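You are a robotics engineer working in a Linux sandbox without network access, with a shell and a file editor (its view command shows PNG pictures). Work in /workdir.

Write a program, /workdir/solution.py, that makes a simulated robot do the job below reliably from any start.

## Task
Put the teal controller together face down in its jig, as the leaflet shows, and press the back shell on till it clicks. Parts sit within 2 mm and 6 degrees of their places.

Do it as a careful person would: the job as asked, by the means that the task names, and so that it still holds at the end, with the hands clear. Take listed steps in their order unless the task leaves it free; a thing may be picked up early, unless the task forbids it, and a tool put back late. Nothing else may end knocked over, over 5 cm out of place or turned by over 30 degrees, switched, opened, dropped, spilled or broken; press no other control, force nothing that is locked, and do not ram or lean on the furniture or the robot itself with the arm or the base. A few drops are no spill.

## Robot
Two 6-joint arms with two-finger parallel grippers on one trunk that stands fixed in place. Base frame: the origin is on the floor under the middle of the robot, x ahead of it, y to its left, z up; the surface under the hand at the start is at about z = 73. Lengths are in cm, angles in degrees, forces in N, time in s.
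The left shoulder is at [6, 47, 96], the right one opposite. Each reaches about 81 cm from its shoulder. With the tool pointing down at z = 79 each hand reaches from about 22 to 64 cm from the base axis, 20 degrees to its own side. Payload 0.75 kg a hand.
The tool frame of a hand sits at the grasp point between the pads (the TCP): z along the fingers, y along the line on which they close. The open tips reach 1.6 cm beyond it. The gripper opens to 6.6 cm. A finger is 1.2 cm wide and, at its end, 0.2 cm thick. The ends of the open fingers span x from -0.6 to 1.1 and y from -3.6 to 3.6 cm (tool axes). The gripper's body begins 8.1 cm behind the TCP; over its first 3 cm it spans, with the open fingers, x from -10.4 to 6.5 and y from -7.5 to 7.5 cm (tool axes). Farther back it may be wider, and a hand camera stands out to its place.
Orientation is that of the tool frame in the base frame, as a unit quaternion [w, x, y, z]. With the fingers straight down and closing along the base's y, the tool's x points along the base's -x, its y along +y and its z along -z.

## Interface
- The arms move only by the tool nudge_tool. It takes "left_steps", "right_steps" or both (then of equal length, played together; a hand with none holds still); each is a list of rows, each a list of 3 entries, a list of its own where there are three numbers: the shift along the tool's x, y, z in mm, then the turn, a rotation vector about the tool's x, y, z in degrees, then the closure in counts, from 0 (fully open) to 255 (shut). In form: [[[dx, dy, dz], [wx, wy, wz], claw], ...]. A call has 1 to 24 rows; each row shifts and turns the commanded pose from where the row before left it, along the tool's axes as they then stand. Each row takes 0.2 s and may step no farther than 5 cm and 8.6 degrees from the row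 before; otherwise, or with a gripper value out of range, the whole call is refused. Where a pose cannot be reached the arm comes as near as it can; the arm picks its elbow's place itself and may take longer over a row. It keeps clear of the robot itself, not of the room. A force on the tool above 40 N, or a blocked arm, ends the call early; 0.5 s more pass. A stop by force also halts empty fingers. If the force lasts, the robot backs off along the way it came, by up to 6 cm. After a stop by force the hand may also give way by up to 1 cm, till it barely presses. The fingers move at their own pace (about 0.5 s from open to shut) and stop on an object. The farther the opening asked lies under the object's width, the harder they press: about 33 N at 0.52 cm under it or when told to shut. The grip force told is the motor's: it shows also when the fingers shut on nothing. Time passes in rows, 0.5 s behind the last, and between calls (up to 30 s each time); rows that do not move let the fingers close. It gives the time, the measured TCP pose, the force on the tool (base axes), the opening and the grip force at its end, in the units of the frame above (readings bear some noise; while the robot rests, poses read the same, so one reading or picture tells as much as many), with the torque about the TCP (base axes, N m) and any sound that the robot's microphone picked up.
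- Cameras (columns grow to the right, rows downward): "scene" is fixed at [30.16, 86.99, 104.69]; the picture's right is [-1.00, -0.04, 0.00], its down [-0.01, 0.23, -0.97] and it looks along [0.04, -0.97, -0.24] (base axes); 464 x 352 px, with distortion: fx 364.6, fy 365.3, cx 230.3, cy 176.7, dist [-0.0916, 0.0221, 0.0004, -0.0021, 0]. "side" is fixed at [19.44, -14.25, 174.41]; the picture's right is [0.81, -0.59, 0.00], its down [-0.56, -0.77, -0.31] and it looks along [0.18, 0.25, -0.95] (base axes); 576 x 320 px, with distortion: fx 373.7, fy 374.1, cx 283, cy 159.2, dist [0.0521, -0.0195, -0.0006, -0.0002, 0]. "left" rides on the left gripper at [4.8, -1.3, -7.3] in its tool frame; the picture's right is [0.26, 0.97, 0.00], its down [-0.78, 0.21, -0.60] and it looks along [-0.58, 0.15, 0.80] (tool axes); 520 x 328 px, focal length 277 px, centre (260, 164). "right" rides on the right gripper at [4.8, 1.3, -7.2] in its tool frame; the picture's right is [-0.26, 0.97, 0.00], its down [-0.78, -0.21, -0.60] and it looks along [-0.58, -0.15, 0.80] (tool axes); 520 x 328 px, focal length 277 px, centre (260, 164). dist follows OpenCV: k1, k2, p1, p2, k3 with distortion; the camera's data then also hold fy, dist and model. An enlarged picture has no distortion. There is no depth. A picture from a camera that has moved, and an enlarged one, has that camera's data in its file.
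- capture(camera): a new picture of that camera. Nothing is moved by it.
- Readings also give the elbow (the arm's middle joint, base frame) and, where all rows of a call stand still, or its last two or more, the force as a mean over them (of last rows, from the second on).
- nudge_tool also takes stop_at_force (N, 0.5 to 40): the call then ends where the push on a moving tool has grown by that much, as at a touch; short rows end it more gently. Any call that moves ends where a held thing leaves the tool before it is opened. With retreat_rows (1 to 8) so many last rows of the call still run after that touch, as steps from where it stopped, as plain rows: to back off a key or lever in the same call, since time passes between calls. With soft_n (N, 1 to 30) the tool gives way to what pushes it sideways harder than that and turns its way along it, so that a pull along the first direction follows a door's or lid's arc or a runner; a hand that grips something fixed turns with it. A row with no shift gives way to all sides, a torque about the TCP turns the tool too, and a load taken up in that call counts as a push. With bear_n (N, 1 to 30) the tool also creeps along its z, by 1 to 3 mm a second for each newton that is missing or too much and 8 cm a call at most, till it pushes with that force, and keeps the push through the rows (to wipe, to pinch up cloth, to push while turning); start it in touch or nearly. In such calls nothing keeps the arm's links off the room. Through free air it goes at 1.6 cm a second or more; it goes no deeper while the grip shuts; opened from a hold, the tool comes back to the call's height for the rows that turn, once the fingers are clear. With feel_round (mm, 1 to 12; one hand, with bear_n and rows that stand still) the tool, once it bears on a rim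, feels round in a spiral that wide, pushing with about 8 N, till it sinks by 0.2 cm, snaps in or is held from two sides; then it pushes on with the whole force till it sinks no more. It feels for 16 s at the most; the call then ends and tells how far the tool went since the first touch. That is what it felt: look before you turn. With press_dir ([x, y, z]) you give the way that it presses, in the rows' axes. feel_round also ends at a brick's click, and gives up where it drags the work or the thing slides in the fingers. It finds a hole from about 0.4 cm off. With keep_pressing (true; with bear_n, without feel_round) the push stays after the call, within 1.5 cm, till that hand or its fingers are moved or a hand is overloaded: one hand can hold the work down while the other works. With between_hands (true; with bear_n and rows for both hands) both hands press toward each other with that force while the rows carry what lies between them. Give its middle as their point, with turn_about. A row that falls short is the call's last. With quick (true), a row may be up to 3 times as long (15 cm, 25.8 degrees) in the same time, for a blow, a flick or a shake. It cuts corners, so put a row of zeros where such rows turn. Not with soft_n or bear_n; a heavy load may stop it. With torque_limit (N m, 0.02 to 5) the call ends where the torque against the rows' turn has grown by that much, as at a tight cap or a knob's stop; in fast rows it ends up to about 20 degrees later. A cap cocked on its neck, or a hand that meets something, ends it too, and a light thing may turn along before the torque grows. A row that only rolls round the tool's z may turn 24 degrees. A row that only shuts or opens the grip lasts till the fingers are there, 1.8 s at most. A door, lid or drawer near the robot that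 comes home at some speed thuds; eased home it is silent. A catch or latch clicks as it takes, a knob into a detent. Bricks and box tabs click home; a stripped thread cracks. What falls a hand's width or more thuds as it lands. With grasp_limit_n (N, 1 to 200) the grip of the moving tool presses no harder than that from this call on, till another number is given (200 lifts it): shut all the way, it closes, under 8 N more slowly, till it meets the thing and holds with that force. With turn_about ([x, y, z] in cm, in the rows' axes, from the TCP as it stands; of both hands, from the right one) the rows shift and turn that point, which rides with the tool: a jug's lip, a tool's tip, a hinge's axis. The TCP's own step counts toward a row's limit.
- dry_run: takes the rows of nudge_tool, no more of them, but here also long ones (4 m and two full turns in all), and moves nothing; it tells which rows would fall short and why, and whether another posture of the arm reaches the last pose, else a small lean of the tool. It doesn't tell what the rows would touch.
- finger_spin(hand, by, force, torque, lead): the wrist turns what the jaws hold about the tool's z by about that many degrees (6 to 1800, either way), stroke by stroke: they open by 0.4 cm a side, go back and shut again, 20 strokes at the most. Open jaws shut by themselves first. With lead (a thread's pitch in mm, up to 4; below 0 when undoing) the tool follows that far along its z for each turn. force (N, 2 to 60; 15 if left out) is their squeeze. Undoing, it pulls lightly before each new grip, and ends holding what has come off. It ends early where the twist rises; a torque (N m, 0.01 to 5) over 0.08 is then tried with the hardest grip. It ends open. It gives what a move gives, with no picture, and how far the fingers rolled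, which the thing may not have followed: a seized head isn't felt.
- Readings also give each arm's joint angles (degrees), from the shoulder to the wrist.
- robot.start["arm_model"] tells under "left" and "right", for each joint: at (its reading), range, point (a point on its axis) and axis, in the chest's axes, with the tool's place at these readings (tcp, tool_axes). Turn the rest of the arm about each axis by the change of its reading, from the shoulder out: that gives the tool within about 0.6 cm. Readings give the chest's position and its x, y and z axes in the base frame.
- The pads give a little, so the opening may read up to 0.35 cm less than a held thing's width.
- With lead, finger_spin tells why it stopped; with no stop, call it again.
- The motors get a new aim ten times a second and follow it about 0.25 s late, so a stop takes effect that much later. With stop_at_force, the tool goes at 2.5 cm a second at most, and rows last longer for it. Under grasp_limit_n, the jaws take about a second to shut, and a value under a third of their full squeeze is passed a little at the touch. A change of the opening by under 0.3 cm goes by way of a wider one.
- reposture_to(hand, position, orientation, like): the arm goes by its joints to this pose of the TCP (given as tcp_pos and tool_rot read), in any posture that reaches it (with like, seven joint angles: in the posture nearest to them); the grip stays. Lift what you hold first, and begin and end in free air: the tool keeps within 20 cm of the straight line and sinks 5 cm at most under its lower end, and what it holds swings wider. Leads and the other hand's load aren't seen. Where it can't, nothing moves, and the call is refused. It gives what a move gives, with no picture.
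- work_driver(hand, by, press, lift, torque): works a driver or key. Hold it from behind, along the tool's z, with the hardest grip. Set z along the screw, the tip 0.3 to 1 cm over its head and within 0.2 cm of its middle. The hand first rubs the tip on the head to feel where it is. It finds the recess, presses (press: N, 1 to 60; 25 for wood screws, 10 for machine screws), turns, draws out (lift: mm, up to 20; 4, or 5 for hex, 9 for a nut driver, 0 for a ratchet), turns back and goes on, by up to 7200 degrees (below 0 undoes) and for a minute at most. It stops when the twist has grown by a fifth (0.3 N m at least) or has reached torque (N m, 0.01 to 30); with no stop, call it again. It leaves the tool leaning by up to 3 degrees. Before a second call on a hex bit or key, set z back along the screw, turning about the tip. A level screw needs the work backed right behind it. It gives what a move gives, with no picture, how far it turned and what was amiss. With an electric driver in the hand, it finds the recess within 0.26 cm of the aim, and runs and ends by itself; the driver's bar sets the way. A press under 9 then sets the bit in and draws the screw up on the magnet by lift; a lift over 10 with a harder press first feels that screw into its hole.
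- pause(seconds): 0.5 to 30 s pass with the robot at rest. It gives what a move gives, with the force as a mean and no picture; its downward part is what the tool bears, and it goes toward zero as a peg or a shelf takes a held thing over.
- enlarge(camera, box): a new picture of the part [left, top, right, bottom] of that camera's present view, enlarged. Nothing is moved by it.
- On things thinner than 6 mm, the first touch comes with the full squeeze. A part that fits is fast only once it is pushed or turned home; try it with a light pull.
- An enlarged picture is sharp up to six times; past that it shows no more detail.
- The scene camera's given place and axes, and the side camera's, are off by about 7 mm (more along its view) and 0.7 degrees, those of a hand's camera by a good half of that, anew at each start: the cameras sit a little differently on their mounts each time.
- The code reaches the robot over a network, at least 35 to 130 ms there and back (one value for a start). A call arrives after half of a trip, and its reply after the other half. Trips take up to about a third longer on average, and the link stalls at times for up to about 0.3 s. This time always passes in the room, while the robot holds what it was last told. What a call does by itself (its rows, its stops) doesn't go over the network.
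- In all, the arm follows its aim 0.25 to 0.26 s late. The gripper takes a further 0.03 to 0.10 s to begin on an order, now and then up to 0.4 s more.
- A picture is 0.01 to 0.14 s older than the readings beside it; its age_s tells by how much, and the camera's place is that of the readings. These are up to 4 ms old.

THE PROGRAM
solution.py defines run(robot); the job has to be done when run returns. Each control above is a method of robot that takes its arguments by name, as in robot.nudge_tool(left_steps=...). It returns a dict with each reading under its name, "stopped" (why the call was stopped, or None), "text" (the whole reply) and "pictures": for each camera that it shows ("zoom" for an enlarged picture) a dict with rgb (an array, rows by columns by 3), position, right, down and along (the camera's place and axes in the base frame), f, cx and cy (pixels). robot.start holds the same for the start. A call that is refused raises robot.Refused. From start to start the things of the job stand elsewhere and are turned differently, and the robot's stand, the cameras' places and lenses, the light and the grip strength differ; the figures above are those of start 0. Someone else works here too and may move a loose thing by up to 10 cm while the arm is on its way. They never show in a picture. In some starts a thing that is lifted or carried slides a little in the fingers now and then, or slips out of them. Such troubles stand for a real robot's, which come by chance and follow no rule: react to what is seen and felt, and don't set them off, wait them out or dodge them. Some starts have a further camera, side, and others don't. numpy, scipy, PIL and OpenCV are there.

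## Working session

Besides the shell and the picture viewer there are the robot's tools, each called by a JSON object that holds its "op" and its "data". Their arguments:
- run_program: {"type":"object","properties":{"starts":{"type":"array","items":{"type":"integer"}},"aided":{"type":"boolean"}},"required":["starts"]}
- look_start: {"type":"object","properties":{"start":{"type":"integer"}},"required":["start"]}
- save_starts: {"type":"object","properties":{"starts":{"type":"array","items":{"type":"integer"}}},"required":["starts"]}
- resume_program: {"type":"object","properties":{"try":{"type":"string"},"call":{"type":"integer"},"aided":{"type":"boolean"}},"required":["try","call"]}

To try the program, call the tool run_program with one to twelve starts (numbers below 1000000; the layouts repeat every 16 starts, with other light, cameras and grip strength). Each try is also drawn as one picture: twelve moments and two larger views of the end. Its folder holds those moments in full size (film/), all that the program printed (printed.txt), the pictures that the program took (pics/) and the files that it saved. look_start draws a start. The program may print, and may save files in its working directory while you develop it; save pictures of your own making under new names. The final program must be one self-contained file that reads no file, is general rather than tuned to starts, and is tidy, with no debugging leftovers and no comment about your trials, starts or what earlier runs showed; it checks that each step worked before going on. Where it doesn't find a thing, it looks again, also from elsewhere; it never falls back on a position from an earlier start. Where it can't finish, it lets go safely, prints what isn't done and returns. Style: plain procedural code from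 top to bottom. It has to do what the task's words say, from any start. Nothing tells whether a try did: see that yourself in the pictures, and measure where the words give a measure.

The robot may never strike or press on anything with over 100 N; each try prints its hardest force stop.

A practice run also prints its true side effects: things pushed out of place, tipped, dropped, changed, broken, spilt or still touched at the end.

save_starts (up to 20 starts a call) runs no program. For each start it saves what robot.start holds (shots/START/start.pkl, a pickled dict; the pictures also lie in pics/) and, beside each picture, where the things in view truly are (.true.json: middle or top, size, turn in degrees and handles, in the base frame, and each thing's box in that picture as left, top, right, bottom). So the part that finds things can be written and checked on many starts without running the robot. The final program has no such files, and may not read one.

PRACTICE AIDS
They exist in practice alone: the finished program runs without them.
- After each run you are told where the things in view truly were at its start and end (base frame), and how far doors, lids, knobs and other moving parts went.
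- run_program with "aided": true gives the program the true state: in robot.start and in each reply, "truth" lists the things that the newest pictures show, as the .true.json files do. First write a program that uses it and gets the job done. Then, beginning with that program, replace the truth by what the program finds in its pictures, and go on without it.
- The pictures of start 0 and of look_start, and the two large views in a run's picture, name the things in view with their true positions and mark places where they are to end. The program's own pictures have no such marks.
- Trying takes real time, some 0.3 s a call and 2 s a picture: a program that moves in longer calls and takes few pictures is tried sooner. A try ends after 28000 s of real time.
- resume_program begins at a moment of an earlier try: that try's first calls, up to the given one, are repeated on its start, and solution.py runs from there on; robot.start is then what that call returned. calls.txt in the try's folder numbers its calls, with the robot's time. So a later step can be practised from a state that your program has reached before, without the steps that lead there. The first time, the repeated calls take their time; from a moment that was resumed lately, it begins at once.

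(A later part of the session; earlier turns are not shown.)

```bash
cd /workdir && cat src/a_motion.py
```

```text
import itertools
import re
from contextlib import suppress

import cv2
import numpy as np

inv, norm = np.linalg.inv, np.linalg.norm
HANDS = ("left", "right")
RAD = np.pi / 180


# ---------------------------------------------------------------- geometry

def turn(v):
    """Rotation matrix of a rotation vector in degrees."""
    return cv2.Rodrigues(np.array(v, float) * RAD)[0]


def turn_of(R):
    """Rotation vector, in degrees, of a rotation matrix."""
    s = np.array([R[2, 1] - R[1, 2], R[0, 2] - R[2, 0], R[1, 0] - R[0, 1]]) / 2
    c = (np.trace(R) - 1) / 2
    if c < -0.99:
        return cv2.Rodrigues(np.ascontiguousarray(R))[0].ravel() / RAD
    return s * np.arctan2(norm(s), c) / (norm(s) + 1e-15) / RAD


def pose(p=(0, 0, 0), v=(0, 0, 0)):
    T = np.eye(4)
    T[:3, :3], T[:3, 3] = turn(v), p
    return T


def flat(x, y, z, yaw=0):
    return pose((x, y, z), (0, 0, yaw))


def twist(T):
    return np.r_[T[:3, 3], turn_of(T[:3, :3])]


def apply(T, P):
    return np.asarray(P, float) @ T[:3, :3].T + T[:3, 3]


def raised(T, dz):
    return pose((0, 0, dz)) @ T


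def yaw_of(T):
    return np.arctan2(T[1, 0], T[0, 0]) / RAD


def tilt_of(T):
    return np.arccos(np.clip(T[2, 2], -1, 1)) / RAD


def wrap(a, period=360):
    return (a + period / 2) % period - period / 2


def skew(v):
    return np.array([[0, -v[2], v[1]], [v[2], 0, -v[0]], [-v[1], v[0], 0]])


def adjoint(T):
    """Carries a small motion (cm, degrees) from the frame T to its parent frame."""
    R = T[:3, :3]
    return np.block([[R, skew(T[:3, 3]) @ R * RAD], [np.zeros((3, 3)), R]])


# ---------------------------------------------------------------- the arms

SHOULDER = {"left": np.array([6, 47, 96.]), "right": np.array([6, -47, 96.])}
SIGN = {"left": np.array([-1, 1, 1, -1, 1, -1.]), "right": np.ones(6)}
LOW = np.array([-120, -80, 27, -120, 12, -170.])
HIGH = np.array([120, 67, 172, 120, 122, 170.])
UPPER_ARM, FOREARM, HAND = np.array([5.955, 0, 30]), 30.0, 19.975
TOOL_AXES = np.array([[0, 0, 1.], [0, 1, 0], [-1, 0, 0]])
FULL_OPEN = 6.6
SAG = np.array([0, -.55, .2, 0, -.2, 0])           # how far each joint's command must lead to bear the arm's weight
DRAG = np.array([.09, .82, .22, .1, .1, .06])      # how far a sliding joint trails its command
STIFFNESS = np.array([200, 200, 200, 26, 26, 26])   # N m per radian

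ARM = {}        # each arm's calibration, readings, last command and load
PLACE = {}      # pose of each loose thing, as last seen
STATUS = {}     # of each part: "loose", "lost", "laid" (let go at its seat) or "fitted"
CLICKS = []     # times at which a catch was heard to take, since one last popped open


class Mishap(Exception):
    """A move didn't go as planned: it was out of reach, the hand was stopped, or its load slipped out."""


def chain(hand, q):
    """Tool pose at joint angles q, with each joint's axis and a point on it."""
    a = SIGN[hand] * q
    R0 = turn([0, 0, a[0]])
    R1 = R0 @ turn([0, a[1], 0])
    R2 = R1 @ turn([0, a[2] - 90, 0])
    R3 = R2 @ turn([a[3], 0, 0])
    R4 = R3 @ turn([0, a[4], 0])
    R5 = R4 @ turn([a[5], 0, 0])
    elbow = SHOULDER[hand] + R1 @ UPPER_ARM
    wrist = elbow + R2[:, 0] * FOREARM
    T = np.eye(4)
    T[:3, :3], T[:3, 3] = R5 @ TOOL_AXES, wrist + R5[:, 0] * HAND
    axes = np.array([R0[:, 2], R1[:, 1], R2[:, 1], R3[:, 0], R4[:, 1], R5[:, 0]]) * SIGN[hand][:, None]
    return T, axes, np.array([SHOULDER[hand]] * 2 + [elbow] + [wrist] * 3)


def jacobian(hand, q, point):
    """Motion (cm, degrees) of a point of the hand per degree of each joint."""
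    _, axes, on = chain(hand, q)
    return np.vstack([np.cross(axes, point - on).T * RAD, axes.T])


def base_error(hand, cal):
    return pose(SHOULDER[hand] + cal[6:9], cal[9:12]) @ pose(-SHOULDER[hand])


def tool_at(hand, q=None):
    """Calibrated tool pose at the readings q (the present ones if left out)."""
    arm = ARM[hand]
    return base_error(hand, arm["cal"]) @ chain(hand, (arm["q"] if q is None else q) + arm["cal"][:6])[0]


def joints_for(hand, T):
    """Readings at which the tool has the pose(s) T; NaN where they are out of reach."""
    cal = ARM[hand]["cal"]
    T = inv(base_error(hand, cal)) @ T
    w = T[..., :3, 3] - HAND * T[..., :3, 2] - SHOULDER[hand]
    d, upper = norm(w, axis=-1), norm(UPPER_ARM)
    swing, rise = np.arctan2(w[..., 1], w[..., 0]), np.arcsin(w[..., 2] / d)
    with np.errstate(invalid="ignore"):
        up = np.arccos((upper ** 2 + d ** 2 - FOREARM ** 2) / (2 * upper * d))
        dip = np.arccos((FOREARM ** 2 + d ** 2 - upper ** 2) / (2 * FOREARM * d)) - rise
    q2 = np.pi / 2 - rise - up - np.arctan2(UPPER_ARM[0], UPPER_ARM[2])
    cs, ss, cd, sd = np.cos(swing), np.sin(swing), np.cos(dip), np.sin(dip)
    fore = np.stack([np.stack(r, -1) for r in ((cd * cs, cd * ss, -sd), (-ss, cs, 0 * cs), (sd * cs, sd * ss, cd))], -2)
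    M = fore @ T[..., :3, :3] @ TOOL_AXES.T
    q = np.stack([swing, q2, np.pi / 2 - q2 + dip, np.arctan2(M[..., 1, 0], -M[..., 2, 0]),
                  np.arccos(np.clip(M[..., 0, 0], -1, 1)), np.arctan2(M[..., 0, 1], M[..., 0, 2])], -1)
    return SIGN[hand] * q / RAD - cal[:6]


def read_pose(reply, hand):
    w, *v = reply[hand + "_tool_rot"]
    return pose(reply[hand + "_tcp_pos"], np.array(v) / norm(v) * 2 * np.arctan2(norm(v), w) / RAD)


def take_readings(reply):
    """Blends the rounded joint, elbow and tool readings into finer joint angles."""
    for hand in HANDS:
        q = np.delete(np.array(reply[hand + "_joint angles"], float), 2)
        T, _, on = chain(hand, q)
        read = read_pose(reply, hand)
        J, elbow = jacobian(hand, q, T[:3, 3]), jacobian(hand, q, on[2])[:3] * [1, 1, 0, 0, 0, 0]
        A = np.vstack([np.eye(6) / .03, J[:3] / .008, J[3:] / .04, elbow / .03])
        b = np.r_[np.zeros(6), (read[:3, 3] - T[:3, 3]) / .008, turn_of(read[:3, :3] @ T[:3, :3].T) / .04,
                  (reply[hand + "_elbow"] - on[2]) / .03]
        ARM[hand].update(q=q + np.linalg.lstsq(A, b, rcond=None)[0], opening=reply[hand + "_opening"],
                         force=np.array(reply[hand + "_ft_force"]), fresh=True)


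def set_up_arms(robot):
    for hand in HANDS:
        ARM[hand] = dict(cal=np.zeros(18), claw=0, sent=read_pose(robot.start, hand), sag=SAG, shifts=[],
                         focal=robot.start["pictures"][hand]["f"], balance=np.ones(3, np.float32), load=None, troubled=False)
    take_readings(robot.start)
    for arm in ARM.values():
        arm["aim"] = arm["q"].copy()


def claw_for(opening):
    return int(np.clip(round(255 * (1 - opening / FULL_OPEN)), 0, 255))


def send(robot, hand, aims, pace=3.0, claw=None, give=4, **options):
    """Commands a path of joint aims at pace (cm a row); the joints may miss them by give (degrees)."""
    arm = ARM[hand]
    if np.isnan(aims).any():
        raise Mishap
    arm["claw"] = arm["claw"] if claw is None else claw
    aims = spaced(hand, np.clip(aims, LOW - 4, HIGH + 4), pace)
    for first in range(0, len(aims), 24):
        rows = []
        for aim in aims[first:first + 24]:
            T = chain(hand, aim)[0]
            step = twist(inv(arm["sent"]) @ T)
            rows.append([(step[:3] * 10).tolist(), step[3:].tolist(), int(arm["claw"])])
            arm["sent"], arm["aim"] = T, aim
        reply = robot.nudge_tool(**{hand + "_steps": rows}, **options)
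        take_readings(reply)
        for sound in re.findall("snap|click|pop", reply["text"].partition("heard:")[2]):
            CLICKS[:] = [] if sound == "pop" else CLICKS + [reply["time_s"]]
        astray = "out of reach" in reply["text"] or abs(arm["aim"] - arm["q"] - arm["sag"]).max() > give
        if reply["stopped"] or astray:
            arm["aim"] = arm["q"] + arm["sag"] * (not reply["stopped"])
            arm["sent"] = chain(hand, arm["aim"])[0]
        slipped = arm["load"] and (arm["opening"] < arm["width"] - .7 or "left the tool" in reply["text"])
        if slipped:
            log("SLIPPED", arm["load"], arm["opening"], tool_at(hand)[:3, 3])
            note_release(hand, "lost")
            arm["claw"] = claw_for(arm["opening"] + 1.2)      # it may still hang between the fingers
        if reply["stopped"] or astray or slipped:
            arm["troubled"] = True
            raise Mishap


def note_release(hand, status):
    """Notes where the hand's load has left it."""
    arm = ARM[hand]
    PLACE[arm["load"]], STATUS[arm["load"]], arm["load"] = tool_at(hand) @ arm["held"], status, None


def spaced(hand, aims, pace):
    """Fills a path of joint aims up so that no row is longer than pace (cm)."""
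    out, last = [], ARM[hand]["aim"]
    for aim in aims:
        span = aim - last
        step = abs(jacobian(hand, last + span / 2, chain(hand, last + span / 2)[0][:3, 3]) @ span)
        count = int(max(norm(step[:3]) / pace, norm(step[3:]) / 7, abs(span).max() / 7)) + 1
        out += [last + span * k / count for k in range(1, count + 1)]
        last = aim
    return out


def learn_sag(hand, way, gain):
    """Corrects how far the joints sag. way: how each last slid, 0 for those that stayed within their friction."""
    arm = ARM[hand]
    lag = arm["aim"] - arm["q"] - arm["sag"]
    arm["sag"] = arm["sag"] + gain * np.clip(lag - np.where(way, way * DRAG, np.clip(lag, -DRAG, DRAG)), -.8, .8)


def resync(hand):
    """In free air, more lag than a joint can have shows that its command isn't where it was thought to be."""
    arm = ARM[hand]
    aim = arm["q"] + np.clip(arm["aim"] - arm["q"], SAG - DRAG - 1, SAG + DRAG + 1)
    log("RESYNC", aim - arm["aim"]) if abs(aim - arm["aim"]).max() > .3 else None
    arm.update(aim=aim, sent=chain(hand, aim)[0], sag=np.clip(arm["sag"], SAG - 1, SAG + 1))


def slide(robot, hand, change, pace=3.0, free=True):
    """Moves the joints by change; those with no change are left stuck in their friction.

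    free: the hand touches nothing, so the move tells how far the joints sag.
    """
    arm = ARM[hand]
    before = arm["q"].copy()
    taut = before + arm["sag"] + np.sign(change) * DRAG
    send(robot, hand, [taut, taut + change] if abs(change).max() > 1.2 else [taut + change], pace)
    if free:
        learn_sag(hand, np.sign(arm["q"] - before) * (abs(arm["q"] - before) > .1), .35)


def ease(robot, hand):
    """Stops pushing, without moving."""
    send(robot, hand, [ARM[hand]["q"] + ARM[hand]["sag"]])


def hand_jacobian(hand, point):
    """Motion of a point given in the tool's frame, per degree of each joint."""
    q = ARM[hand]["q"] + ARM[hand]["cal"][:6]
    return jacobian(hand, q, apply(chain(hand, q)[0], point))


def bearing(hand, point, force):
    """How far the joints' aims must lead for a point of the tool to push with this force (N, base axes)."""
    lead = hand_jacobian(hand, point)[:3].T @ force / (100 * RAD ** 2 * STIFFNESS)
    return lead + np.tanh(lead / .1) * DRAG


def settle(robot, hand, target, within, point, along=None):
    """Brings a point of the tool to where it lies in the pose target. The joints land with some scatter,
    so it tries again and again, and takes a little less care each time.

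    within: the tolerances along the fingers' width, along their closing line and in height (cm), and in turn (degrees).
    along: sideways errors are reckoned from the line through the target in this direction.
    """
    W = np.eye(6)
    W[:2, :2] = turn([0, 0, 90 - np.arctan2(target[1, 1], target[0, 1]) / RAD])[:2, :2]
    if along is not None:
        W[:2, 2] = -W[:2, :2] @ along[:2] / along[2]
    W /= np.array(within)[[0, 1, 2, 3, 3, 3], None]
    creeping, sag = along is None, ARM[hand]["sag"]
    for attempt in range(20):
        T = tool_at(hand)
        miss = W @ np.r_[apply(target, point) - apply(T, point), turn_of(target[:3, :3] @ T[:3, :3].T)]
        if max(norm(miss[:2]), abs(miss[2]), norm(miss[3:])) < 1 + (attempt / 12) ** 2 and not creeping:
            log("settled", attempt, miss)
            trace(attempt > 10)
            return True
        J, options = W @ hand_jacobian(hand, point), []
        for used in itertools.product((1,), (0, 1), (0, 1), (1,), (1,), (1,)):
            A = J * used
            change = np.linalg.solve(A.T @ A + np.eye(6) * .02, A.T @ miss)
            options.append((((miss - A @ change) ** 2).sum() + .4 * used[1] + .1 * used[2] + .02 * change @ change, change))
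        change = min(options, key=lambda option: option[0])[1]
        creeping = along is None and change[1] != 0
        trace(None, "miss", miss, "q", ARM[hand]["q"], "change", change, "sag", ARM[hand]["sag"])
        slide(robot, hand, change)
        if abs(ARM[hand]["sag"] - sag).max() > 1.5:     # no joint sags that much more: the hand has met something
            log("BLOCKED", ARM[hand]["sag"] - sag, miss)
            trace(True)
            ARM[hand].update(sag=sag, troubled=True)
            raise Mishap
    log("unsettled")
    trace(True)
    return False
```

```bash
cd /workdir && grep "jig" runs/045_start82/log.txt | cut -c1-200 | head -24; ls runs/045_start82; grep -i "jig" runs/045_start82/calls.txt | head; for d in runs/04[2-5]_*; do echo $d $(grep -c "jig r r12\|jig l r12" $d/log.txt); done | awk '$2>0' | head -30
```

```text
  46.7 c32 see#1 jig r r12.0 q 0.91 seen 0.82 paint 1.00 share 0.89 next 0.91 [56.88 -6.11 73.61] yaw -73.8 tilt 0.7 err [0.17 0.08] yaw -0.8 tilt(true) 0 z 0.01 1.0s
  56.5 c35 see#2 jig r r2.5 q 0.92 seen 0.83 paint 0.92 share 0.94 next 0.92 [56.79 -6.49 73.74] yaw -73.6 tilt 0.6 err [ 0.09 -0.28] yaw -0.6 tilt(true) 0 z 0.14 0.7s
  72.6 c39 see#3 jig r r2.5 q 0.94 seen 0.85 paint 1.00 share 0.80 next 0.93 [56.72 -6.43 73.68] yaw -74.0 tilt 0.3 err [ 0.02 -0.24] yaw -1.0 tilt(true) 0 z 0.08 0.9s
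  78.6 c41 see#4 jig r r2.5 q 0.93 seen 0.84 paint 0.74 share 0.97 next 0.93 [56.43 -5.7  73.55] yaw -72.9 tilt 0.5 err [-0.26  0.5 ] yaw 0.1 tilt(true) 0 z -0.05 0.5s
  96.5 c46 see#5 jig r r2.5 q 0.92 seen 0.83 paint 0.99 share 0.96 next 0.92 [57.14 -6.64 73.54] yaw -73.9 tilt 0.2 err [ 0.44 -0.44] yaw -0.9 tilt(true) 0 z -0.06 0.5s
 108.5 c50 see#6 jig r r2.5 q 0.93 seen 0.84 paint 1.00 share 0.94 next 0.93 [56.96 -6.35 73.69] yaw -73.5 tilt 0.2 err [ 0.26 -0.15] yaw -0.5 tilt(true) 0 z 0.09 1.2s
 117.7 c53 see#7 jig l r12.0 q 0.89 seen 0.80 paint 1.00 share 0.95 next 0.79 [56.53 -6.46 72.95] yaw -78.3 tilt 5.0 err [-0.23 -0.3 ] yaw -5.3 tilt(true) 0 z -0.65 1.6s
 125.7 c56 see#8 jig l r2.5 q 0.87 seen 0.78 paint 1.00 share 0.89 next 0.87 [57.11 -5.89 73.52] yaw -72.9 tilt 0.5 err [0.41 0.31] yaw 0.1 tilt(true) 0 z -0.08 0.9s
 130.3 c58 see#9 jig l r2.5 q 0.89 seen 0.80 paint 0.81 share 0.97 next 0.89 [56.76 -6.57 73.59] yaw -73.5 tilt 0.3 err [ 0.07 -0.37] yaw -0.5 tilt(true) 0 z -0.01 2.1s
 145.9 c62 see#10 jig l r2.5 q 0.89 seen 0.80 paint 1.00 share 0.80 next 0.89 [56.86 -6.5  73.61] yaw -73.5 tilt 0.1 err [ 0.16 -0.3 ] yaw -0.5 tilt(true) 0 z 0.01 1.7s
 150.6 c64 see#11 jig l r2.5 q 0.89 seen 0.81 paint 0.53 share 0.90 next 0.89 [56.83 -6.42 73.53] yaw -73.2 tilt 0.1 err [ 0.13 -0.22] yaw -0.2 tilt(true) 0 z -0.07 1.6s
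 158.6 c67 see#12 jig l r2.5 q 0.88 seen 0.79 paint 0.93 share 0.97 next 0.88 [56.78 -6.38 73.53] yaw -73.4 tilt 0.3 err [ 0.08 -0.18] yaw -0.4 tilt(true) 0 z -0.07 0.5s
 158.6 c67 found jig [56.77 -6.35 73.6 ] -73 err [ 0.07 -0.15] yaw -0.4 tilt(true) 0 z -0.00
 183.7 c71 see#13 jig r r1.5 q 0.91 seen 0.82 paint 0.91 share 0.47 next 0.91 [56.74 -6.37 73.69] yaw -73.4 tilt 0.4 err [ 0.03 -0.17] yaw -0.4 tilt(true) 0 z 0.09 1.5s
 187.4 c76 see#14 jig r r0.6 q 0.84 seen 0.84 paint 0.88 share 0.37 next 0.84 [56.76 -6.35 73.73] yaw -73.4 tilt 0.5 err [ 0.06 -0.15] yaw -0.4 tilt(true) 0 z 0.13 1.4s
 201.8 c88 see#15 jig r r3.0 q 0.93 seen 0.84 paint 0.92 share 0.83 next 0.93 [53.7  -7.84 73.72] yaw -89.6 tilt 0.7 err [ 0.09 -0.05] yaw -0.6 tilt(true) 0 z 0.12 0.5s
 277.8 c130 see#24 jig r r2.0 q 0.85 seen 0.84 paint 0.88 share 0.37 next 0.85 [53.65 -7.97 73.63] yaw -89.3 tilt 0.1  0.4s
 277.8 c130 jig change [ 0.13 -0.05 -0.09 -0.54 -0.28  0.27]
 353.7 c181 see#39 jig r r2.0 q 0.87 seen 0.84 paint 1.00 share 0.39 next 0.86 [53.67 -7.98 73.61] yaw -89.1 tilt 0.4  0.4s
 353.7 c181 jig change [ 0.05  0.03 -0.02 -0.09 -0.07  0.4 ]
 391.4 c214 see#48 jig r r2.0 q 0.94 seen 0.85 paint 0.92 share 0.62 next 0.94 [53.69 -7.93 73.62] yaw -89.2 tilt 0.1  0.5s
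 391.4 c214 jig change [-0.05  0.04  0.01  0.01  0.03  0.07]
 481.1 c278 see#61 jig r r2.0 q 0.93 seen 0.84 paint 0.86 share 0.59 next 0.93 [53.63 -7.99 73.64] yaw -89.3 tilt 0.3  0.4s
 481.1 c278 jig change [ 0.03 -0.01  0.01 -0.11 -0.12 -0.01]
calls.txt
cp131.pkl
cp143.pkl
cp182.pkl
cp199.pkl
cp215.pkl
cp233.pkl
cp279.pkl
cp295.pkl
cp337.pkl
cp349.pkl
cp364.pkl
cp424.pkl
cp442.pkl
cp459.pkl
cp476.pkl
cp490.pkl
cp502.pkl
cp519.pkl
cp583.pkl
cp602.pkl
cp617.pkl
cp632.pkl
cp665.pkl
cp67.pkl
cp699.pkl
cp736.pkl
cp756.pkl
film
film.png
log.txt
o
pics
printed.txt
solution.py
survey.pkl
runs/042_start66 2
runs/042_start67 2
runs/042_start74 2
runs/042_start75 4
runs/042_start78 2
runs/042_start79 2
runs/044_start66 2
runs/044_start67 101
runs/044_start74 2
runs/044_start75 2
runs/045_start81 2
runs/045_start82 2
runs/045_start83 2
runs/045_start86 2
runs/045_start88 2
runs/045_start90 8
runs/045_start91 2
runs/045_start92 2
runs/045_start93 2
runs/045_start94 2
runs/045_start95 2
runs/045_start99 2grep: runs/043_start112/log.txt: No such file or directory
```

```bash
cd /workdir && grep -n "" runs/045_start82/log.txt | sed -n '432,539p' | cut -c1-190 | grep -v "DEVIATE\|settled"
```

```text
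432: 967.5 c622 see#143 back r r0.6 q 0.94 seen 0.85 paint 1.00 share 0.72 next 0.94 [ 35.59 -27.87  73.52] yaw -84.6 tilt 0.4 err [-0.01 -0.17] yaw 0.4 tilt(true) 0 z -0.08 0.3s
434: 970.8 c625 shut 5.71 18.1 grip error [-0.03  0.   -0.03 -0.2   0.22 -0.09]
435: 972.0 c627 see#144 back r r0.3 q 0.96 seen 0.87 paint 1.00 share 0.56 next 0.96 [ 35.67 -27.78  75.05] yaw 95.2 tilt 0.8  0.2s
436: 972.0 c627 held change [-0.04 -0.01  0.04 -0.12  0.31 -0.23] opening 5.71
437: 982.0 c630 see#145 back r r0.3 q 0.96 seen 0.87 paint 1.00 share 0.56 next 0.96 [43.22 -6.13 83.12] yaw -89.0 tilt 1.3  0.3s
438: 982.0 c630 held change [-0.01 -0.   -0.    0.41 -0.02 -0.02] opening 5.71
439: 982.0 c631 see#146 jig r r2.0 q 0.77 seen 0.82 paint 0.85 share 0.31 next 0.76 [53.65 -7.88 73.52] yaw -89.3 tilt 0.7  0.3s
440: 982.0 c631 jig change [-0.04  0.02 -0.1  -0.67 -0.1  -0.03]
441: 985.6 c632 CHECKPOINT over back
444: 988.4 c635 above [-0.36  0.42  0.53 -2.09 -1.07  0.12] [-1.  1.]
445: 989.4 c636 sunk [-0.39  0.44  0.32 -2.25 -0.86 -0.18] [-8.  -5.3  4.4]
446: 991.1 c637 stroke [-0.14 -0.12  0.23 -2.96 -1.24 -0.06] [1.5 1.7 4.3]
447: 992.9 c638 stroke [-0.05 -0.22  0.21 -2.72 -1.5   0.28] [1.5 3.6 5.3]
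448: 994.7 c639 stroke [-0.04 -0.23  0.17 -2.01 -1.3   0.23] [7.7 6.4 6.3]
449: 996.4 c640 stroke [ 0.04 -0.3   0.16 -1.57 -0.94  0.41] [-1.   1.1  6.3]
450: 998.2 c641 stroke [ 0.05 -0.33  0.11 -0.46 -0.47  0.45] [0.8 1.5 3.9]
451:1000.0 c642 stroke [-0.18 -0.13  0.09  0.1   0.16  0.25] [-13.   -9.6   9. ]
452:1001.7 c643 stroke [-0.15 -0.16  0.08 -0.1   0.03 -0.03] [-0.1  0.1 15. ]
453:1008.9 c648 see#147 under [-0.03 -0.38  0.38 -0.46 -0.06  0.7 ] seen 0.74 share 0.68
454:1008.9 c649 see#148 back r r0.4 q 0.92 seen 0.83 paint 1.00 share 0.88 next 0.92 [53.28 -7.55 75.86] yaw -88.6 tilt 0.6 err [-0.01 -0.16] yaw 0.4 tilt(true) 0 z 0.06 0.3s
455:1008.9 c649 SEATED back [-0.38 -0.08  0.   -0.52  0.66  0.05] -0.21 [75.8, 77.5] 0
456:1015.7 c652 see#149 under [ 0.26  0.12 -0.25  0.19  0.43 -0.53] seen 0.85 share 0.77
457:1015.7 c653 see#150 back r r0.4 q 0.88 seen 0.79 paint 1.00 share 1.00 next 0.86 [53.37 -7.61 75.87] yaw -89.3 tilt 1.6 err [ 0.05 -0.21] yaw -0.3 tilt(true) 0 z 0.07 0.4s
458:1015.7 c653 SEATED back [-0.54 -0.01  0.    1.18 -0.13 -0.1 ] 0.05 [75.8, 77.5] 0
459:1015.7 c653 PLAN back 0.6 right lean 20 5.8 None
460:1019.2 c655 see#151 back r r1.5 q 0.96 seen 0.87 paint 1.00 share 0.65 next 0.96 [53.36 -7.63 75.8 ] yaw -89.0 tilt 0.2 err [ 0.06 -0.23] yaw 0.0 tilt(true) 0 z -0.00 0.3s
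462:1021.2 c658 see#152 back r r0.6 q 0.96 seen 0.87 paint 1.00 share 0.63 next 0.96 [53.34 -7.62 75.8 ] yaw -89.0 tilt 0.2 err [ 0.04 -0.22] yaw 0.0 tilt(true) 0 z 0.00 0.2s
464:1025.4 c662 shut 5.71 17.6 grip error [-0.08  0.    0.01 -0.06 -0.03  0.19]
465:1026.8 c664 see#153 back r r0.3 q 0.96 seen 0.87 paint 1.00 share 0.46 next 0.96 [53.29 -7.79 76.91] yaw -89.1 tilt 0.2  0.2s
466:1026.8 c664 held change [ 0.05 -0.    0.04  0.51  0.2  -0.24] opening 5.71
467:1028.8 c665 CHECKPOINT over back
470:1032.5 c669 above [-0.39  0.36  0.54 -2.25 -1.16  0.28] [-1.  1.]
471:1033.5 c670 sunk [-0.36  0.32  0.24 -2.7  -1.1   0.05] [-7.6 -4.8  4.3]
472:1035.2 c671 stroke [-0.02 -0.09  0.13 -2.9  -1.3  -0.22] [4.7 4.3 3.1]
473:1037.0 c672 stroke [ 0.09 -0.21  0.09 -3.27 -1.73  0.06] [15.1 11.4  5.8]
474:1038.7 c673 stroke [ 0.1  -0.25  0.08 -2.35 -1.51  0.25] [10.9  7.8  7.9]
475:1040.5 c674 stroke [ 0.1  -0.39  0.08 -1.54 -1.21  0.82] [0.2 2.6 4.4]
476:1042.3 c675 stroke [ 0.1  -0.41  0.   -0.74 -0.64  0.72] [2.5 3.3 6.3]
477:1044.0 c676 stroke [-0.09 -0.24 -0.01 -0.11 -0.12  0.39] [-11.9  -8.1   9.9]
478:1045.8 c677 stroke [-0.07 -0.28 -0.05 -0.29 -0.51  0.41] [ 6.   3.9 14.9]
479:1053.2 c682 see#154 under [ 0.05 -0.44  0.31  0.14  0.24 -0.04] seen 0.68 share 0.69
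480:1053.2 c683 see#155 back r r0.4 q 0.90 seen 0.81 paint 1.00 share 0.90 next 0.89 [52.89 -7.94 75.85] yaw -89.6 tilt 0.4 err [-0.01 -0.15] yaw 0.4 tilt(true) 0 z 0.05 0.3s
481:1053.2 c683 SEATED back [-0.34 -0.08 -0.   -0.23  0.19 -0.65] -0.22 [75.8, 77.5] 0
482:1060.0 c686 see#156 under [ 0.25  0.11 -0.26  0.3  -0.01 -0.6 ] seen 0.85 share 0.77
483:1060.0 c687 see#157 back r r0.4 q 0.91 seen 0.82 paint 1.00 share 0.97 next 0.91 [52.95 -8.02 75.83] yaw -90.2 tilt 1.4 err [ 0.03 -0.22] yaw -0.2 tilt(true) 0 z 0.03 0.5s
484:1060.0 c687 SEATED back [-0.43 -0.01  0.    0.88  0.09 -0.67] 0.02 [75.8, 77.5] 0
485:1060.0 c687 PLAN back 0.4 right lean 25 5.8 None
486:1063.7 c689 see#158 back r r1.5 q 0.96 seen 0.87 paint 1.00 share 0.78 next 0.96 [52.96 -8.03 75.79] yaw -89.8 tilt 0.3 err [ 0.06 -0.24] yaw 0.2 tilt(true) 0 z -0.01 0.3s
488:1065.7 c692 see#159 back r r0.6 q 0.96 seen 0.87 paint 1.00 share 0.74 next 0.96 [52.94 -8.03 75.8 ] yaw -89.9 tilt 0.4 err [ 0.04 -0.24] yaw 0.1 tilt(true) 0 z 0.00 0.2s
490:1069.4 c696 shut 5.71 18.1 grip error [ 0.09  0.   -0.06 -0.69 -0.87  0.16]
491:1070.8 c698 see#160 back r r0.3 q 0.95 seen 0.86 paint 1.00 share 0.57 next 0.95 [53.   -8.11 77.2 ] yaw -90.0 tilt 0.7  0.2s
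492:1070.8 c698 held change [ 0.09 -0.02 -0.03  0.01  0.42 -0.19] opening 5.71
493:1073.1 c699 CHECKPOINT over back
496:1079.0 c706 above [-0.4   0.42  0.6  -2.23 -1.13 -0.03] [-1.  1.]
497:1080.2 c707 sunk [-0.42  0.31  0.26 -2.37 -1.    0.05] [0.9 1.7 3.7]
498:1081.9 c708 stroke [-0.08 -0.21  0.1  -3.15 -1.41  0.16] [5.6 4.2 5.7]
499:1083.7 c709 stroke [ 0.01 -0.3   0.06 -2.99 -1.49  0.54] [3.9 5.5 6.8]
500:1085.4 c710 stroke [ 0.01 -0.29  0.03 -2.44 -1.44  0.57] [3.8 5.  7.5]
501:1087.2 c711 stroke [ 0.02 -0.3  -0.03 -1.2  -0.74  0.57] [8.9 7.4 6.6]
502:1089.0 c712 stroke [ 0.02 -0.32 -0.04 -0.52 -0.29  0.49] [9.1 7.7 6.7]
503:1090.7 c713 stroke [-0.23 -0.1  -0.08  0.22  0.25  0.11] [-4.6 -4.1  9.4]
504:1092.5 c714 stroke [-0.1  -0.21 -0.08 -0.31 -0.12  0.29] [ 2.9  2.5 14.2]
505:1099.8 c719 see#161 under [ 0.16 -0.21 -0.    0.14  0.39  0.26] seen 0.85 share 0.79
506:1099.8 c720 see#162 back r r0.4 q 0.90 seen 0.81 paint 1.00 share 1.00 next 0.90 [52.65 -8.2  75.83] yaw -89.0 tilt 1.4 err [ 0.03 -0.21] yaw 0.0 tilt(true) 0 z 0.03 0.4s
507:1099.8 c720 SEATED back [-0.47 -0.06 -0.    1.2  -0.09  0.01] 0.05 [75.8, 77.5] 0
508:1104.2 c722 see#163 under [-0.16 -0.06  0.26  1.39 -0.31  1.13] seen 0.72 share 0.75
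509:1104.2 c723 see#164 back r r0.4 q 0.89 seen 0.80 paint 1.00 share 0.89 next 0.89 [52.6  -8.16 75.83] yaw -88.5 tilt 0.4 err [-0.   -0.17] yaw 0.5 tilt(true) 0 z 0.03 0.3s
510:1104.2 c723 SEATED back [-0.4  -0.09  0.   -1.48  0.29 -0.61] -0.21 [75.8, 77.5] 0
511:1104.2 c723 PLAN back 0.5 right lean 15 5.8 None
512:1107.4 c725 see#165 back r r1.5 q 0.96 seen 0.87 paint 1.00 share 0.63 next 0.96 [52.6  -8.2  75.79] yaw -88.7 tilt 0.3 err [-0.  -0.2] yaw 0.3 tilt(true) 0 z -0.01 0.2s
514:1109.4 c728 see#166 back r r0.6 q 0.95 seen 0.86 paint 1.00 share 0.62 next 0.95 [52.63 -8.29 75.8 ] yaw -88.8 tilt 0.8 err [ 0.04 -0.3 ] yaw 0.2 tilt(true) 0 z 0.00 0.2s
516:1113.9 c733 shut 5.75 17.7 grip error [-0.1   0.   -0.03  0.64  0.64 -0.26]
517:1115.2 c735 see#167 back r r0.3 q 0.95 seen 0.86 paint 1.00 share 0.46 next 0.95 [52.57 -8.32 77.11] yaw -88.8 tilt 0.3  0.3s
518:1115.2 c735 held change [-0.    0.04  0.02  1.17 -0.37 -0.28] opening 5.71
519:1117.3 c736 CHECKPOINT over back
522:1125.1 c745 above [-0.32  0.47  0.52 -2.04 -1.05 -0.29] [-1.  1.]
523:1126.2 c746 sunk [-0.19  0.29 -0.05 -2.44 -1.07 -0.42] [-7.8 -5.5  4.1]
524:1128.0 c747 stroke [ 0.08 -0.02 -0.09 -2.92 -1.33 -0.41] [13.1  9.9  3.5]
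525:1129.7 c748 stroke [ 0.32 -0.33 -0.12 -3.35 -1.94  0.14] [0.  2.7 5.1]
526:1131.5 c749 stroke [ 0.32 -0.34 -0.15 -2.66 -1.9   0.2 ] [9.  7.2 8.2]
527:1133.3 c750 SOUND heard: snap
528:1133.3 c750 stroke [ 0.56 -0.47 -0.22 -1.87 -1.66  0.54] [-3.1 -1.2  6.3]
529:1140.9 c755 see#168 under [ 0.32 -0.44 -0.26  0.03  0.31 -0.36] seen 0.81 share 0.75
530:1140.9 c756 see#169 back r r0.4 q 0.88 seen 0.79 paint 1.00 share 0.89 next 0.88 [52.21 -8.97 75.84] yaw -88.6 tilt 0.1 err [ 0.01 -0.17] yaw 0.4 tilt(true) 0 z 0.04 0.3s
531:1140.9 c756 SEATED back [ 0.05  0.03  0.   -0.07 -0.21 -0.07] 0.08 [75.8, 77.5] 0
532:1140.9 c756 CHECKPOINT done back
534:1149.5 c761 PRESS 6.0 [ 0.01 -0.13  0.24] [-0.7 -1.6 11.8]
535:1151.0 c762 PRESS 14.0 [-0.01 -0.16  0.22] [ 8.7  6.2 22.9]
537:1152.4 c763 PRESS 20 [-0.08 -0.19  0.21] [-0.2 -0.9 25.9]
538:1155.6 c764 PRESS 0 [-0.07 -0.17  0.24] [-3.1 -2.2  1.9]
539:1162.1 c766 END
```

```bash
cd /workdir && cat > hk.py <<'E'
import glob,re,numpy as np
np.set_printoptions(precision=2,suppress=True,linewidth=200)
def vec(s): return [np.array(x.split(),float) for x in re.findall(r'\[([^\]]*)\]',s)]
for d in sorted(glob.glob('runs/0[34]*/log.txt')):
    L=open(d).read().split('\n'); i=0
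    for i,l in enumerate(L):
        if ' above [' in l and len(vec(l))==2:
            ab,far=vec(l); sunk=None; snap=False; seats=[]; n=0; st=[]
            for m in L[i+1:]:
                if ' above [' in m or 'PRESS' in m: break
                if ' sunk [' in m: sunk=vec(m)[0]
                if ' stroke [' in m: n+=1; st.append(vec(m)[0])
                if 'snap' in m: snap=True
                if 'SEATED back' in m: seats.append(vec(m)[0])
            if sunk is None: continue
            f=np.r_[far,1]
            print(d[5:16],far,'ab',ab[:3]*f,'sunk',sunk[:3]*f,sunk[3:]*[-far[1],far[0],far[0]*far[1]],'s1',st[0][:3]*f if st else '',n,'SNAP' if snap else '----',np.mean(seats,0)[:2]*far if seats else '')
E
python3 hk.py | cut -c1-190; sed -n 1,205p src/b_models.py | grep -n "back\|front" 
```

```text
79:def front_model():
126:def back_model():
161:MODEL = {"jig": jig_model(), "front": front_model(), "board": board_model(), "sheet": sheet_model(),
162:         "back": back_model(), "battery": battery_model(), "motor": motor_model(),
188:    back, y = 1.6 - z, opening * .495 - .01
189:    xs, ys = (-.145 - .346 * back, .843 + .202 * back), (y + .096 * back, y + .18 + .437 * back)Traceback (most recent call last):
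  File "/workdir/hk.py", line 14, in <module>
    if 'SEATED back' in m: seats.append(vec(m)[0])
                                        ~~~^^^
  File "/workdir/hk.py", line 3, in vec
    def vec(s): return [np.array(x.split(),float) for x in re.findall(r'\[([^\]]*)\]',s)]
                        ~~~~~~~~^^^^^^^^^^^^^^^^^
ValueError: could not convert string to float: '75.8,'
```

```bash
cd /workdir && sed -i "s/x.split(),float/x.replace(',',' ').split(),float/" hk.py && python3 hk.py | cut -c1-190 | tail -70; sed -n 79,135p src/b_models.py
```

```text
030_start17 [1. 1.] ab [0.24 0.34 0.64] sunk [0.17 0.25 0.15] [ 3.24  0.23 -0.06] s1 [ 0.02  0.16 -0.07] 1 SNAP [-0.02 -0.02]
031_start35 [-1.  1.] ab [0.29 0.36 0.56] sunk [0.33 0.39 0.24] [ 2.78 -0.22  0.08] s1 [ 0.02  0.15 -0.08] 1 SNAP [ 0.13 -0.1 ]
031_start42 [-1.  1.] ab [0.2  0.44 0.63] sunk [0.18 0.23 0.03] [3.63 0.1  0.16] s1 [-0.03 -0.14 -0.17] 4 ---- [-0.   -0.28]
031_start42 [-1.  1.] ab [0.23 0.37 0.69] sunk [0.04 0.31 0.11] [3.37 0.27 0.08] s1 [-0.09  0.15 -0.17] 1 SNAP [-0.05  0.03]
032_start48 [-1.  1.] ab [0.31 0.35 0.57] sunk [0.3  0.39 0.53] [ 2.88 -0.12 -0.26] s1 [-0.19  0.14 -0.13] 1 SNAP [-0.04 -0.03]
032_start49 [1. 1.] ab [0.3  0.4  0.69] sunk [0.28 0.35 0.4 ] [ 2.77  0.05 -0.21] s1 [-0.   -0.01  0.08] 1 SNAP [0.05 0.03]
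032_start52 [-1.  1.] ab [0.32 0.47 0.79] sunk [0.16 0.38 0.27] [ 3.14  0.33 -0.15] s1 [-0.22 -0.07 -0.27] 4 SNAP [-0.04 -0.04]
032_start55 [-1.  1.] ab [0.41 0.24 0.57] sunk [0.23 0.18 0.21] [3.65 0.21 0.18] s1 [ 0.08  0.09 -0.03] 4 ---- [0.28 0.24]
032_start55 [-1.  1.] ab [0.19 0.56 0.46] sunk [0.13 0.43 0.23] [3.19 0.36 0.18] s1 [-0.04  0.25  0.19] 4 SNAP [-0.01 -0.05]
032_start56 [-1.  1.] ab [0.24 0.35 0.56] sunk [0.16 0.26 0.2 ] [3.17 0.03 0.03] s1 [-0.03 -0.   -0.09] 1 SNAP [ 0.04 -0.04]
032_start57 [-1.  1.] ab [0.33 0.38 0.62] sunk [0.13 0.18 0.14] [ 3.17  0.21 -0.25] s1 [-0.25 -0.14 -0.25] 1 SNAP [-0.03 -0.1 ]
032_start59 [-1.  1.] ab [0.26 0.41 0.68] sunk [0.24 0.37 0.3 ] [ 3.03 -0.11  0.14] s1 [-0.03  0.15 -0.13] 4 ---- [-0.58  0.26]
032_start59 [-1.  1.] ab [0.22 0.39 0.67] sunk [0.35 0.41 0.52] [ 3.07 -0.08  0.32] s1 [0.29 0.27 0.48] 4 ---- [0.05 0.16]
032_start59 [-1.  1.] ab [0.35 0.36 0.65] sunk [0.24 0.28 0.21] [3.38 0.27 0.04] s1 [ 0.01  0.09 -0.06] 4 ---- [-0.    0.47]
032_start59 [-1.  1.] ab [0.34 0.31 0.72] sunk [0.22 0.22 0.22] [ 3.03  0.06 -0.03] s1 [-0.04  0.12  0.03] 4 SNAP [ 0.02 -0.13]
032_start60 [-1.  1.] ab [0.23 0.35 0.64] sunk [0.14 0.29 0.01] [ 3.26  0.45 -0.37] s1 [-0.01  0.28 -0.12] 4 ---- [-0.06  0.27]
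032_start60 [-1. -1.] ab [0.29 0.34 0.71] sunk [0.16 0.24 0.25] [ 3.24  0.2  -0.07] s1 [-0.05 -0.15 -0.08] 4 ---- [-0.01  0.19]
032_start60 [-1. -1.] ab [0.25 0.35 0.66] sunk [0.24 0.3  0.37] [3.08 0.2  0.03] s1 [ 0.02 -0.   -0.06] 4 ---- [0.03 0.46]
032_start60 [-1. -1.] ab [0.24 0.38 0.63] sunk [0.18 0.22 0.28] [3.14 0.09 0.13] s1 [0.14 0.08 0.26] 2 SNAP [ 0.02 -0.09]
032_start61 [-1.  1.] ab [0.24 0.49 0.65] sunk [0.14 0.38 0.32] [ 2.64 -0.05  0.25] s1 [-0.23 -0.13 -0.26] 4 SNAP [-0.04 -0.06]
032_start69 [-1.  1.] ab [0.21 0.42 0.59] sunk [0.12 0.38 0.03] [3.02 0.14 0.27] s1 [-0.01  0.06 -0.07] 4 ---- [-0.07  0.4 ]
032_start69 [-1.  1.] ab [0.27 0.31 0.62] sunk [0.27 0.17 0.17] [ 3.5  -0.1  -0.07] s1 [ 0.07 -0.04 -0.05] 4 SNAP [-0.01  0.07]
037_start60 [-1.  1.] ab [0.44 0.46 0.75] sunk [0.26 0.34 0.22] [2.35 1.43 0.19] s1 [-0.12 -0.17 -0.19] 1 SNAP [-0.02 -0.03]
038_start59 [-1.  1.] ab [0.37 0.45 0.75] sunk [0.3  0.28 0.24] [ 2.83  1.51 -0.22] s1 [-0.15 -0.31 -0.06] 3 SNAP [-0.   -0.07]
039_start55 [-1.  1.] ab [0.28 0.35 0.63] sunk [0.3  0.35 0.35] [ 2.69  1.26 -0.05] s1 [-0.31 -0.01  0.02] 2 SNAP [-0.09  0.05]
040_start69 [-1.  1.] ab [0.31 0.44 0.64] sunk [0.24 0.27 0.13] [ 2.89  1.62 -0.01] s1 [-0.3   0.04 -0.14] 2 SNAP [-0.03 -0.04]
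041_start10 [-1. -1.] ab [0.29 0.43 0.54] sunk [0.29 0.44 0.15] [2.51 1.46 0.29] s1 [-0.17 -0.11  0.04] 6 SNAP [0.05 0.03]
042_start66 [-1.  1.] ab [0.41 0.47 0.76] sunk [0.35 0.38 0.26] [ 2.56  1.12 -0.02] s1 [ 0.02 -0.17  0.17] 7 ---- [0.5  0.01]
042_start66 [-1.  1.] ab [-0.42 -0.99 -0.1 ] sunk [-0.42 -0.98 -0.09] [5.12 2.53 0.2 ] s1 [-0.29 -0.87 -0.15] 7 ---- [ 0.29 -0.5 ]
042_start78 [-1.  1.] ab [0.35 0.47 0.64] sunk [0.39 0.5  0.51] [ 2.25  1.15 -0.23] s1 [-0.24 -0.1  -0.07] 1 SNAP [-0.07 -0.02]
042_start79 [-1.  1.] ab [0.31 0.4  0.56] sunk [0.34 0.38 0.29] [2.72 1.18 0.34] s1 [-0.41 -0.04 -0.09] 2 SNAP [-0.03 -0.02]
044_start66 [-1.  1.] ab [0.26 0.4  0.64] sunk [0.25 0.33 0.22] [2.52 1.17 0.21] s1 [-0.24 -0.19  0.  ] 6 SNAP [0.02 0.05]
044_start75 [-1.  1.] ab [0.38 0.35 0.63] sunk [0.26 0.2  0.2 ] [ 2.58  1.34 -0.14] s1 [-0.1  -0.06 -0.09] 1 SNAP [-0.07 -0.03]
045_start81 [1. 1.] ab [0.29 0.48 0.67] sunk [0.24 0.45 0.3 ] [2.32 1.4  0.03] s1 [-0.14 -0.2  -0.01] 1 SNAP [-0.03 -0.01]
045_start82 [-1.  1.] ab [0.36 0.42 0.53] sunk [0.39 0.44 0.32] [2.25 0.86 0.18] s1 [ 0.14 -0.12  0.23] 7 ---- [ 0.46 -0.04]
045_start82 [-1.  1.] ab [0.39 0.36 0.54] sunk [0.36 0.32 0.24] [ 2.7   1.1  -0.05] s1 [ 0.02 -0.09  0.13] 7 ---- [ 0.39 -0.04]
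045_start82 [-1.  1.] ab [0.4  0.42 0.6 ] sunk [0.42 0.31 0.26] [ 2.37  1.   -0.05] s1 [ 0.08 -0.21  0.1 ] 7 ---- [ 0.43 -0.07]
045_start82 [-1.  1.] ab [0.32 0.47 0.52] sunk [ 0.19  0.29 -0.05] [2.44 1.07 0.42] s1 [-0.08 -0.02 -0.09] 4 SNAP [-0.05  0.03]
045_start83 [-1.  1.] ab [0.34 0.48 0.69] sunk [0.34 0.35 0.35] [2.37 1.24 0.29] s1 [-0.26 -0.14  0.06] 6 SNAP [0.04 0.01]
045_start86 [-1. -1.] ab [0.32 0.28 0.52] sunk [0.27 0.29 0.18] [ 2.93  1.54 -0.17] s1 [-0.18 -0.25 -0.06] 3 SNAP [0.06 0.03]
045_start88 [-1.  1.] ab [0.38 0.25 0.57] sunk [0.35 0.28 0.41] [ 2.17  1.24 -0.14] s1 [-0.03 -0.25  0.2 ] 7 ---- [-0.35 -0.14]
045_start88 [-1.  1.] ab [0.44 0.36 0.54] sunk [0.38 0.31 0.34] [ 2.82  1.54 -0.1 ] s1 [-0.15  0.08  0.32] 7 ---- [-0.42  0.01]
045_start88 [-1.  1.] ab [0.39 0.4  0.59] sunk [0.42 0.29 0.25] [2.91 1.33 0.  ] s1 [-0.05 -0.2   0.18] 2 SNAP [-0.04  0.04]
045_start91 [-1.  1.] ab [0.28 0.4  0.62] sunk [0.19 0.28 0.09] [2.51 1.45 0.02] s1 [ 0.07 -0.1  -0.1 ] 1 SNAP [-0.02  0.05]
045_start92 [-1.  1.] ab [0.35 0.42 0.57] sunk [0.35 0.35 0.21] [ 2.78  1.34 -0.  ] s1 [-0.23 -0.23 -0.04] 7 ---- [-0.35 -0.04]
045_start92 [-1. -1.] ab [0.36 0.34 0.54] sunk [0.3  0.24 0.07] [2.8  1.34 0.02] s1 [-0.09 -0.19 -0.01] 4 SNAP [-0.05  0.01]
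045_start93 [-1.  1.] ab [0.36 0.37 0.58] sunk [0.41 0.45 0.32] [2.13 0.97 0.02] s1 [0.24 0.13 0.18] 7 ---- [ 0.52 -0.01]
045_start93 [-1.  1.] ab [0.29 0.44 0.56] sunk [0.3  0.38 0.25] [2.82 1.32 0.41] s1 [-0.03  0.09  0.18] 3 SNAP [-0.05 -0.01]
045_start94 [-1.  1.] ab [0.26 0.62 0.73] sunk [0.27 0.65 0.71] [2.22 1.32 0.37] s1 [0.11 0.38 0.76] 7 ---- [-0.38 -0.28]
045_start94 [-1.  1.] ab [0.39 0.43 0.82] sunk [0.44 0.47 0.76] [ 1.89  0.86 -0.01] s1 [0.02 0.23 0.71] 4 SNAP [-0.05  0.1 ]
045_start95 [-1.  1.] ab [0.62 0.32 0.83] sunk [0.66 0.34 0.83] [1.88 0.83 0.25] s1 [0.4  0.15 0.82] 7 ---- [-0.45  0.53]
045_start95 [-1. -1.] ab [0.36 0.41 0.72] sunk [0.23 0.27 0.22] [2.87 1.47 0.29] s1 [-0.13 -0.2   0.06] 7 ---- [0.65 0.15]
045_start95 [-1. -1.] ab [0.34 0.4  0.64] sunk [0.25 0.29 0.15] [2.8  1.63 0.17] s1 [-0.06 -0.19  0.14] 4 SNAP [-0.01  0.05]
045_start99 [-1.  1.] ab [0.42 0.29 0.55] sunk [0.29 0.21 0.05] [ 2.79  1.55 -0.24] s1 [-0.22  0.04 -0.08] 4 SNAP [-0.03 -0.04]
def front_model():
    outer, inner = outline(6.99, 2.9, 2.18), outline(6.8, 2.71, 1.99)
    block, hole = outline(1.5, 1.5, .34, x=4), cross(4, 1.29, .478)
    solids = [(outer, 0, 1.09), (inner, 0, .2), (block, 0, .7), (hole, -9, -9)]
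    edges = [rim(outer, 1.09), rim(inner, 1.09), rim(block, .7), rim(hole, .7)]
    paints = [("teal", at(np.r_[box(0, -.5, .7, 1), box(4, 0, 1, 1), box(0, 0, 6, 1.5)], .4), at(outline(7.7, 3.6, 2.5), .5))]
    for colour, (x, y) in RINGS.items():
        solids += [(circle(x, y, .785), 0, .7), (circle(x, y, .582), -9, -9)]
        edges += [rim(circle(x, y, .785), .7), rim(circle(x, y, .582), .7)]
    for x, y in PINS:
        solids += [(circle(x, y, .45), 0, .8), (circle(x, y, .2), 0, 1.8)]
        edges += [rim(circle(x, y, .45, 12), .8)]
    for s in (1, -1):
        for x in (3.5, -3.5):
            solids += [(box(x, s * 2.58, 1, .09), 0, 1.37)]
            edges += [rim(box(x, s * 2.486, 1, 0), 1.37)[:1]]
        solids += [(box(s * 6.68, 0, .09, .6), 0, 1.37)]
        edges += [rim(box(s * 6.585, 0, 0, .6), 1.37)[1:2]]
    rings = np.vstack([circle(x, y, .68, 8) for x, y in RINGS.values()])
    return model(solids, edges, paints + [("teal", at(-rings, .7), at(rings, .7))], .9)


def sheet_model():
    shape = outline(6, 2.2, 1.75)
    dots = np.array([[x + d * dx, d * dy] for x, d in ((-4, 1.25), (4, .9)) for dx, dy in ((1, 0), (-1, 0), (0, 1), (0, -1))])
    edges = [rim(shape, .15)] + [rim(circle(x, y, .295, 16), .15) for x, y in PINS]
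    edges += [rim(circle(x, y, .218, 16), .4) for x, y in dots]
    paints = [("white", at(np.r_[box(0, -.5, .6, .8), box(0, 0, 2.5, 1.5)], .15), at(outline(6.8, 3, 2), 0))]
    return model([(shape, 0, .15)] + [(circle(x, y, .4), 0, .39) for x, y in dots], edges, paints, .2)


def board_model():
    shape = outline(6.3, 2.4, 1.86)
    solids, edges = [(shape, 0, .16)], [rim(shape, .16)]
    edges += [rim(circle(x, y, r, 16), .16) for x, y in PINS for r in (.3, .433)]
    edges += [rim(box(*chip), .24) for chip in ((0, -.8, .46, .46), (0, 1.2, .305, .205), (1.5, -1.3, .26, .21), (4.2, 1.7, .354, .155))]
    for x, a, b, gap, end in ((-4, 2.05, 1.545, .99, 1.71), (4.2, 1.54, .944, .79, 1.31)):
        for s in (1, -1):
            solids += [(box(x + s * (a - .09), 0, .09, .61), 0, .55)]
            edges += [rim(box(x + s * a, 0, 0, .61), .56)[1:2]]
            for t in (1, -1):
                solids += [(box(x + s * (gap + end) / 2, t * (b - .09), (end - gap) / 2, .09), 0, .55)]
                edges += [rim(box(x + s * (gap + end) / 2, t * b, (end - gap) / 2, 0), .56)[:1]]
    paints = [("green", at(np.r_[box(0, 0, 4, .3), box(0, 0, .9, 1.9), box(0, 0, 2.5, 1.9)], .16), at(outline(7, 3.1, 2), 0))]
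    return model(solids, edges, paints, .2)


def back_model():
    wall, lid = outline(7, 2.9, 2.2), outline(7, 2.9, 2.03, 8)
    paints = [("teal", at(np.r_[box(0, 0, 1, 1.5), box(0, 0, 3.5, 2), box(0, 0, 6, 1)], 1.7), at(outline(8, 3.9, 2.5), .9))]
    return model([(lid, 0, 1.55)], [rim(wall, 0), rim(lid, 1.55)], paints, 1.5, 180)


def battery_model():
    shape, band = outline(1.8, 1.3, .12), np.array([[1.12, -1.3], [1.12, 1.3]])
    edges = [rim(shape, .8), rim(shape, 0), rim(band, .8)[:1], posts(band, 0, .8)]
    paints = [("amber", at(np.r_[box(1.46, 0, 0, .3), box(1.46, 0, 0, .9)], .8), at(np.r_[box(-.3, 0, .8, .8), box(0, 0, .3, .3)], .8))]
```

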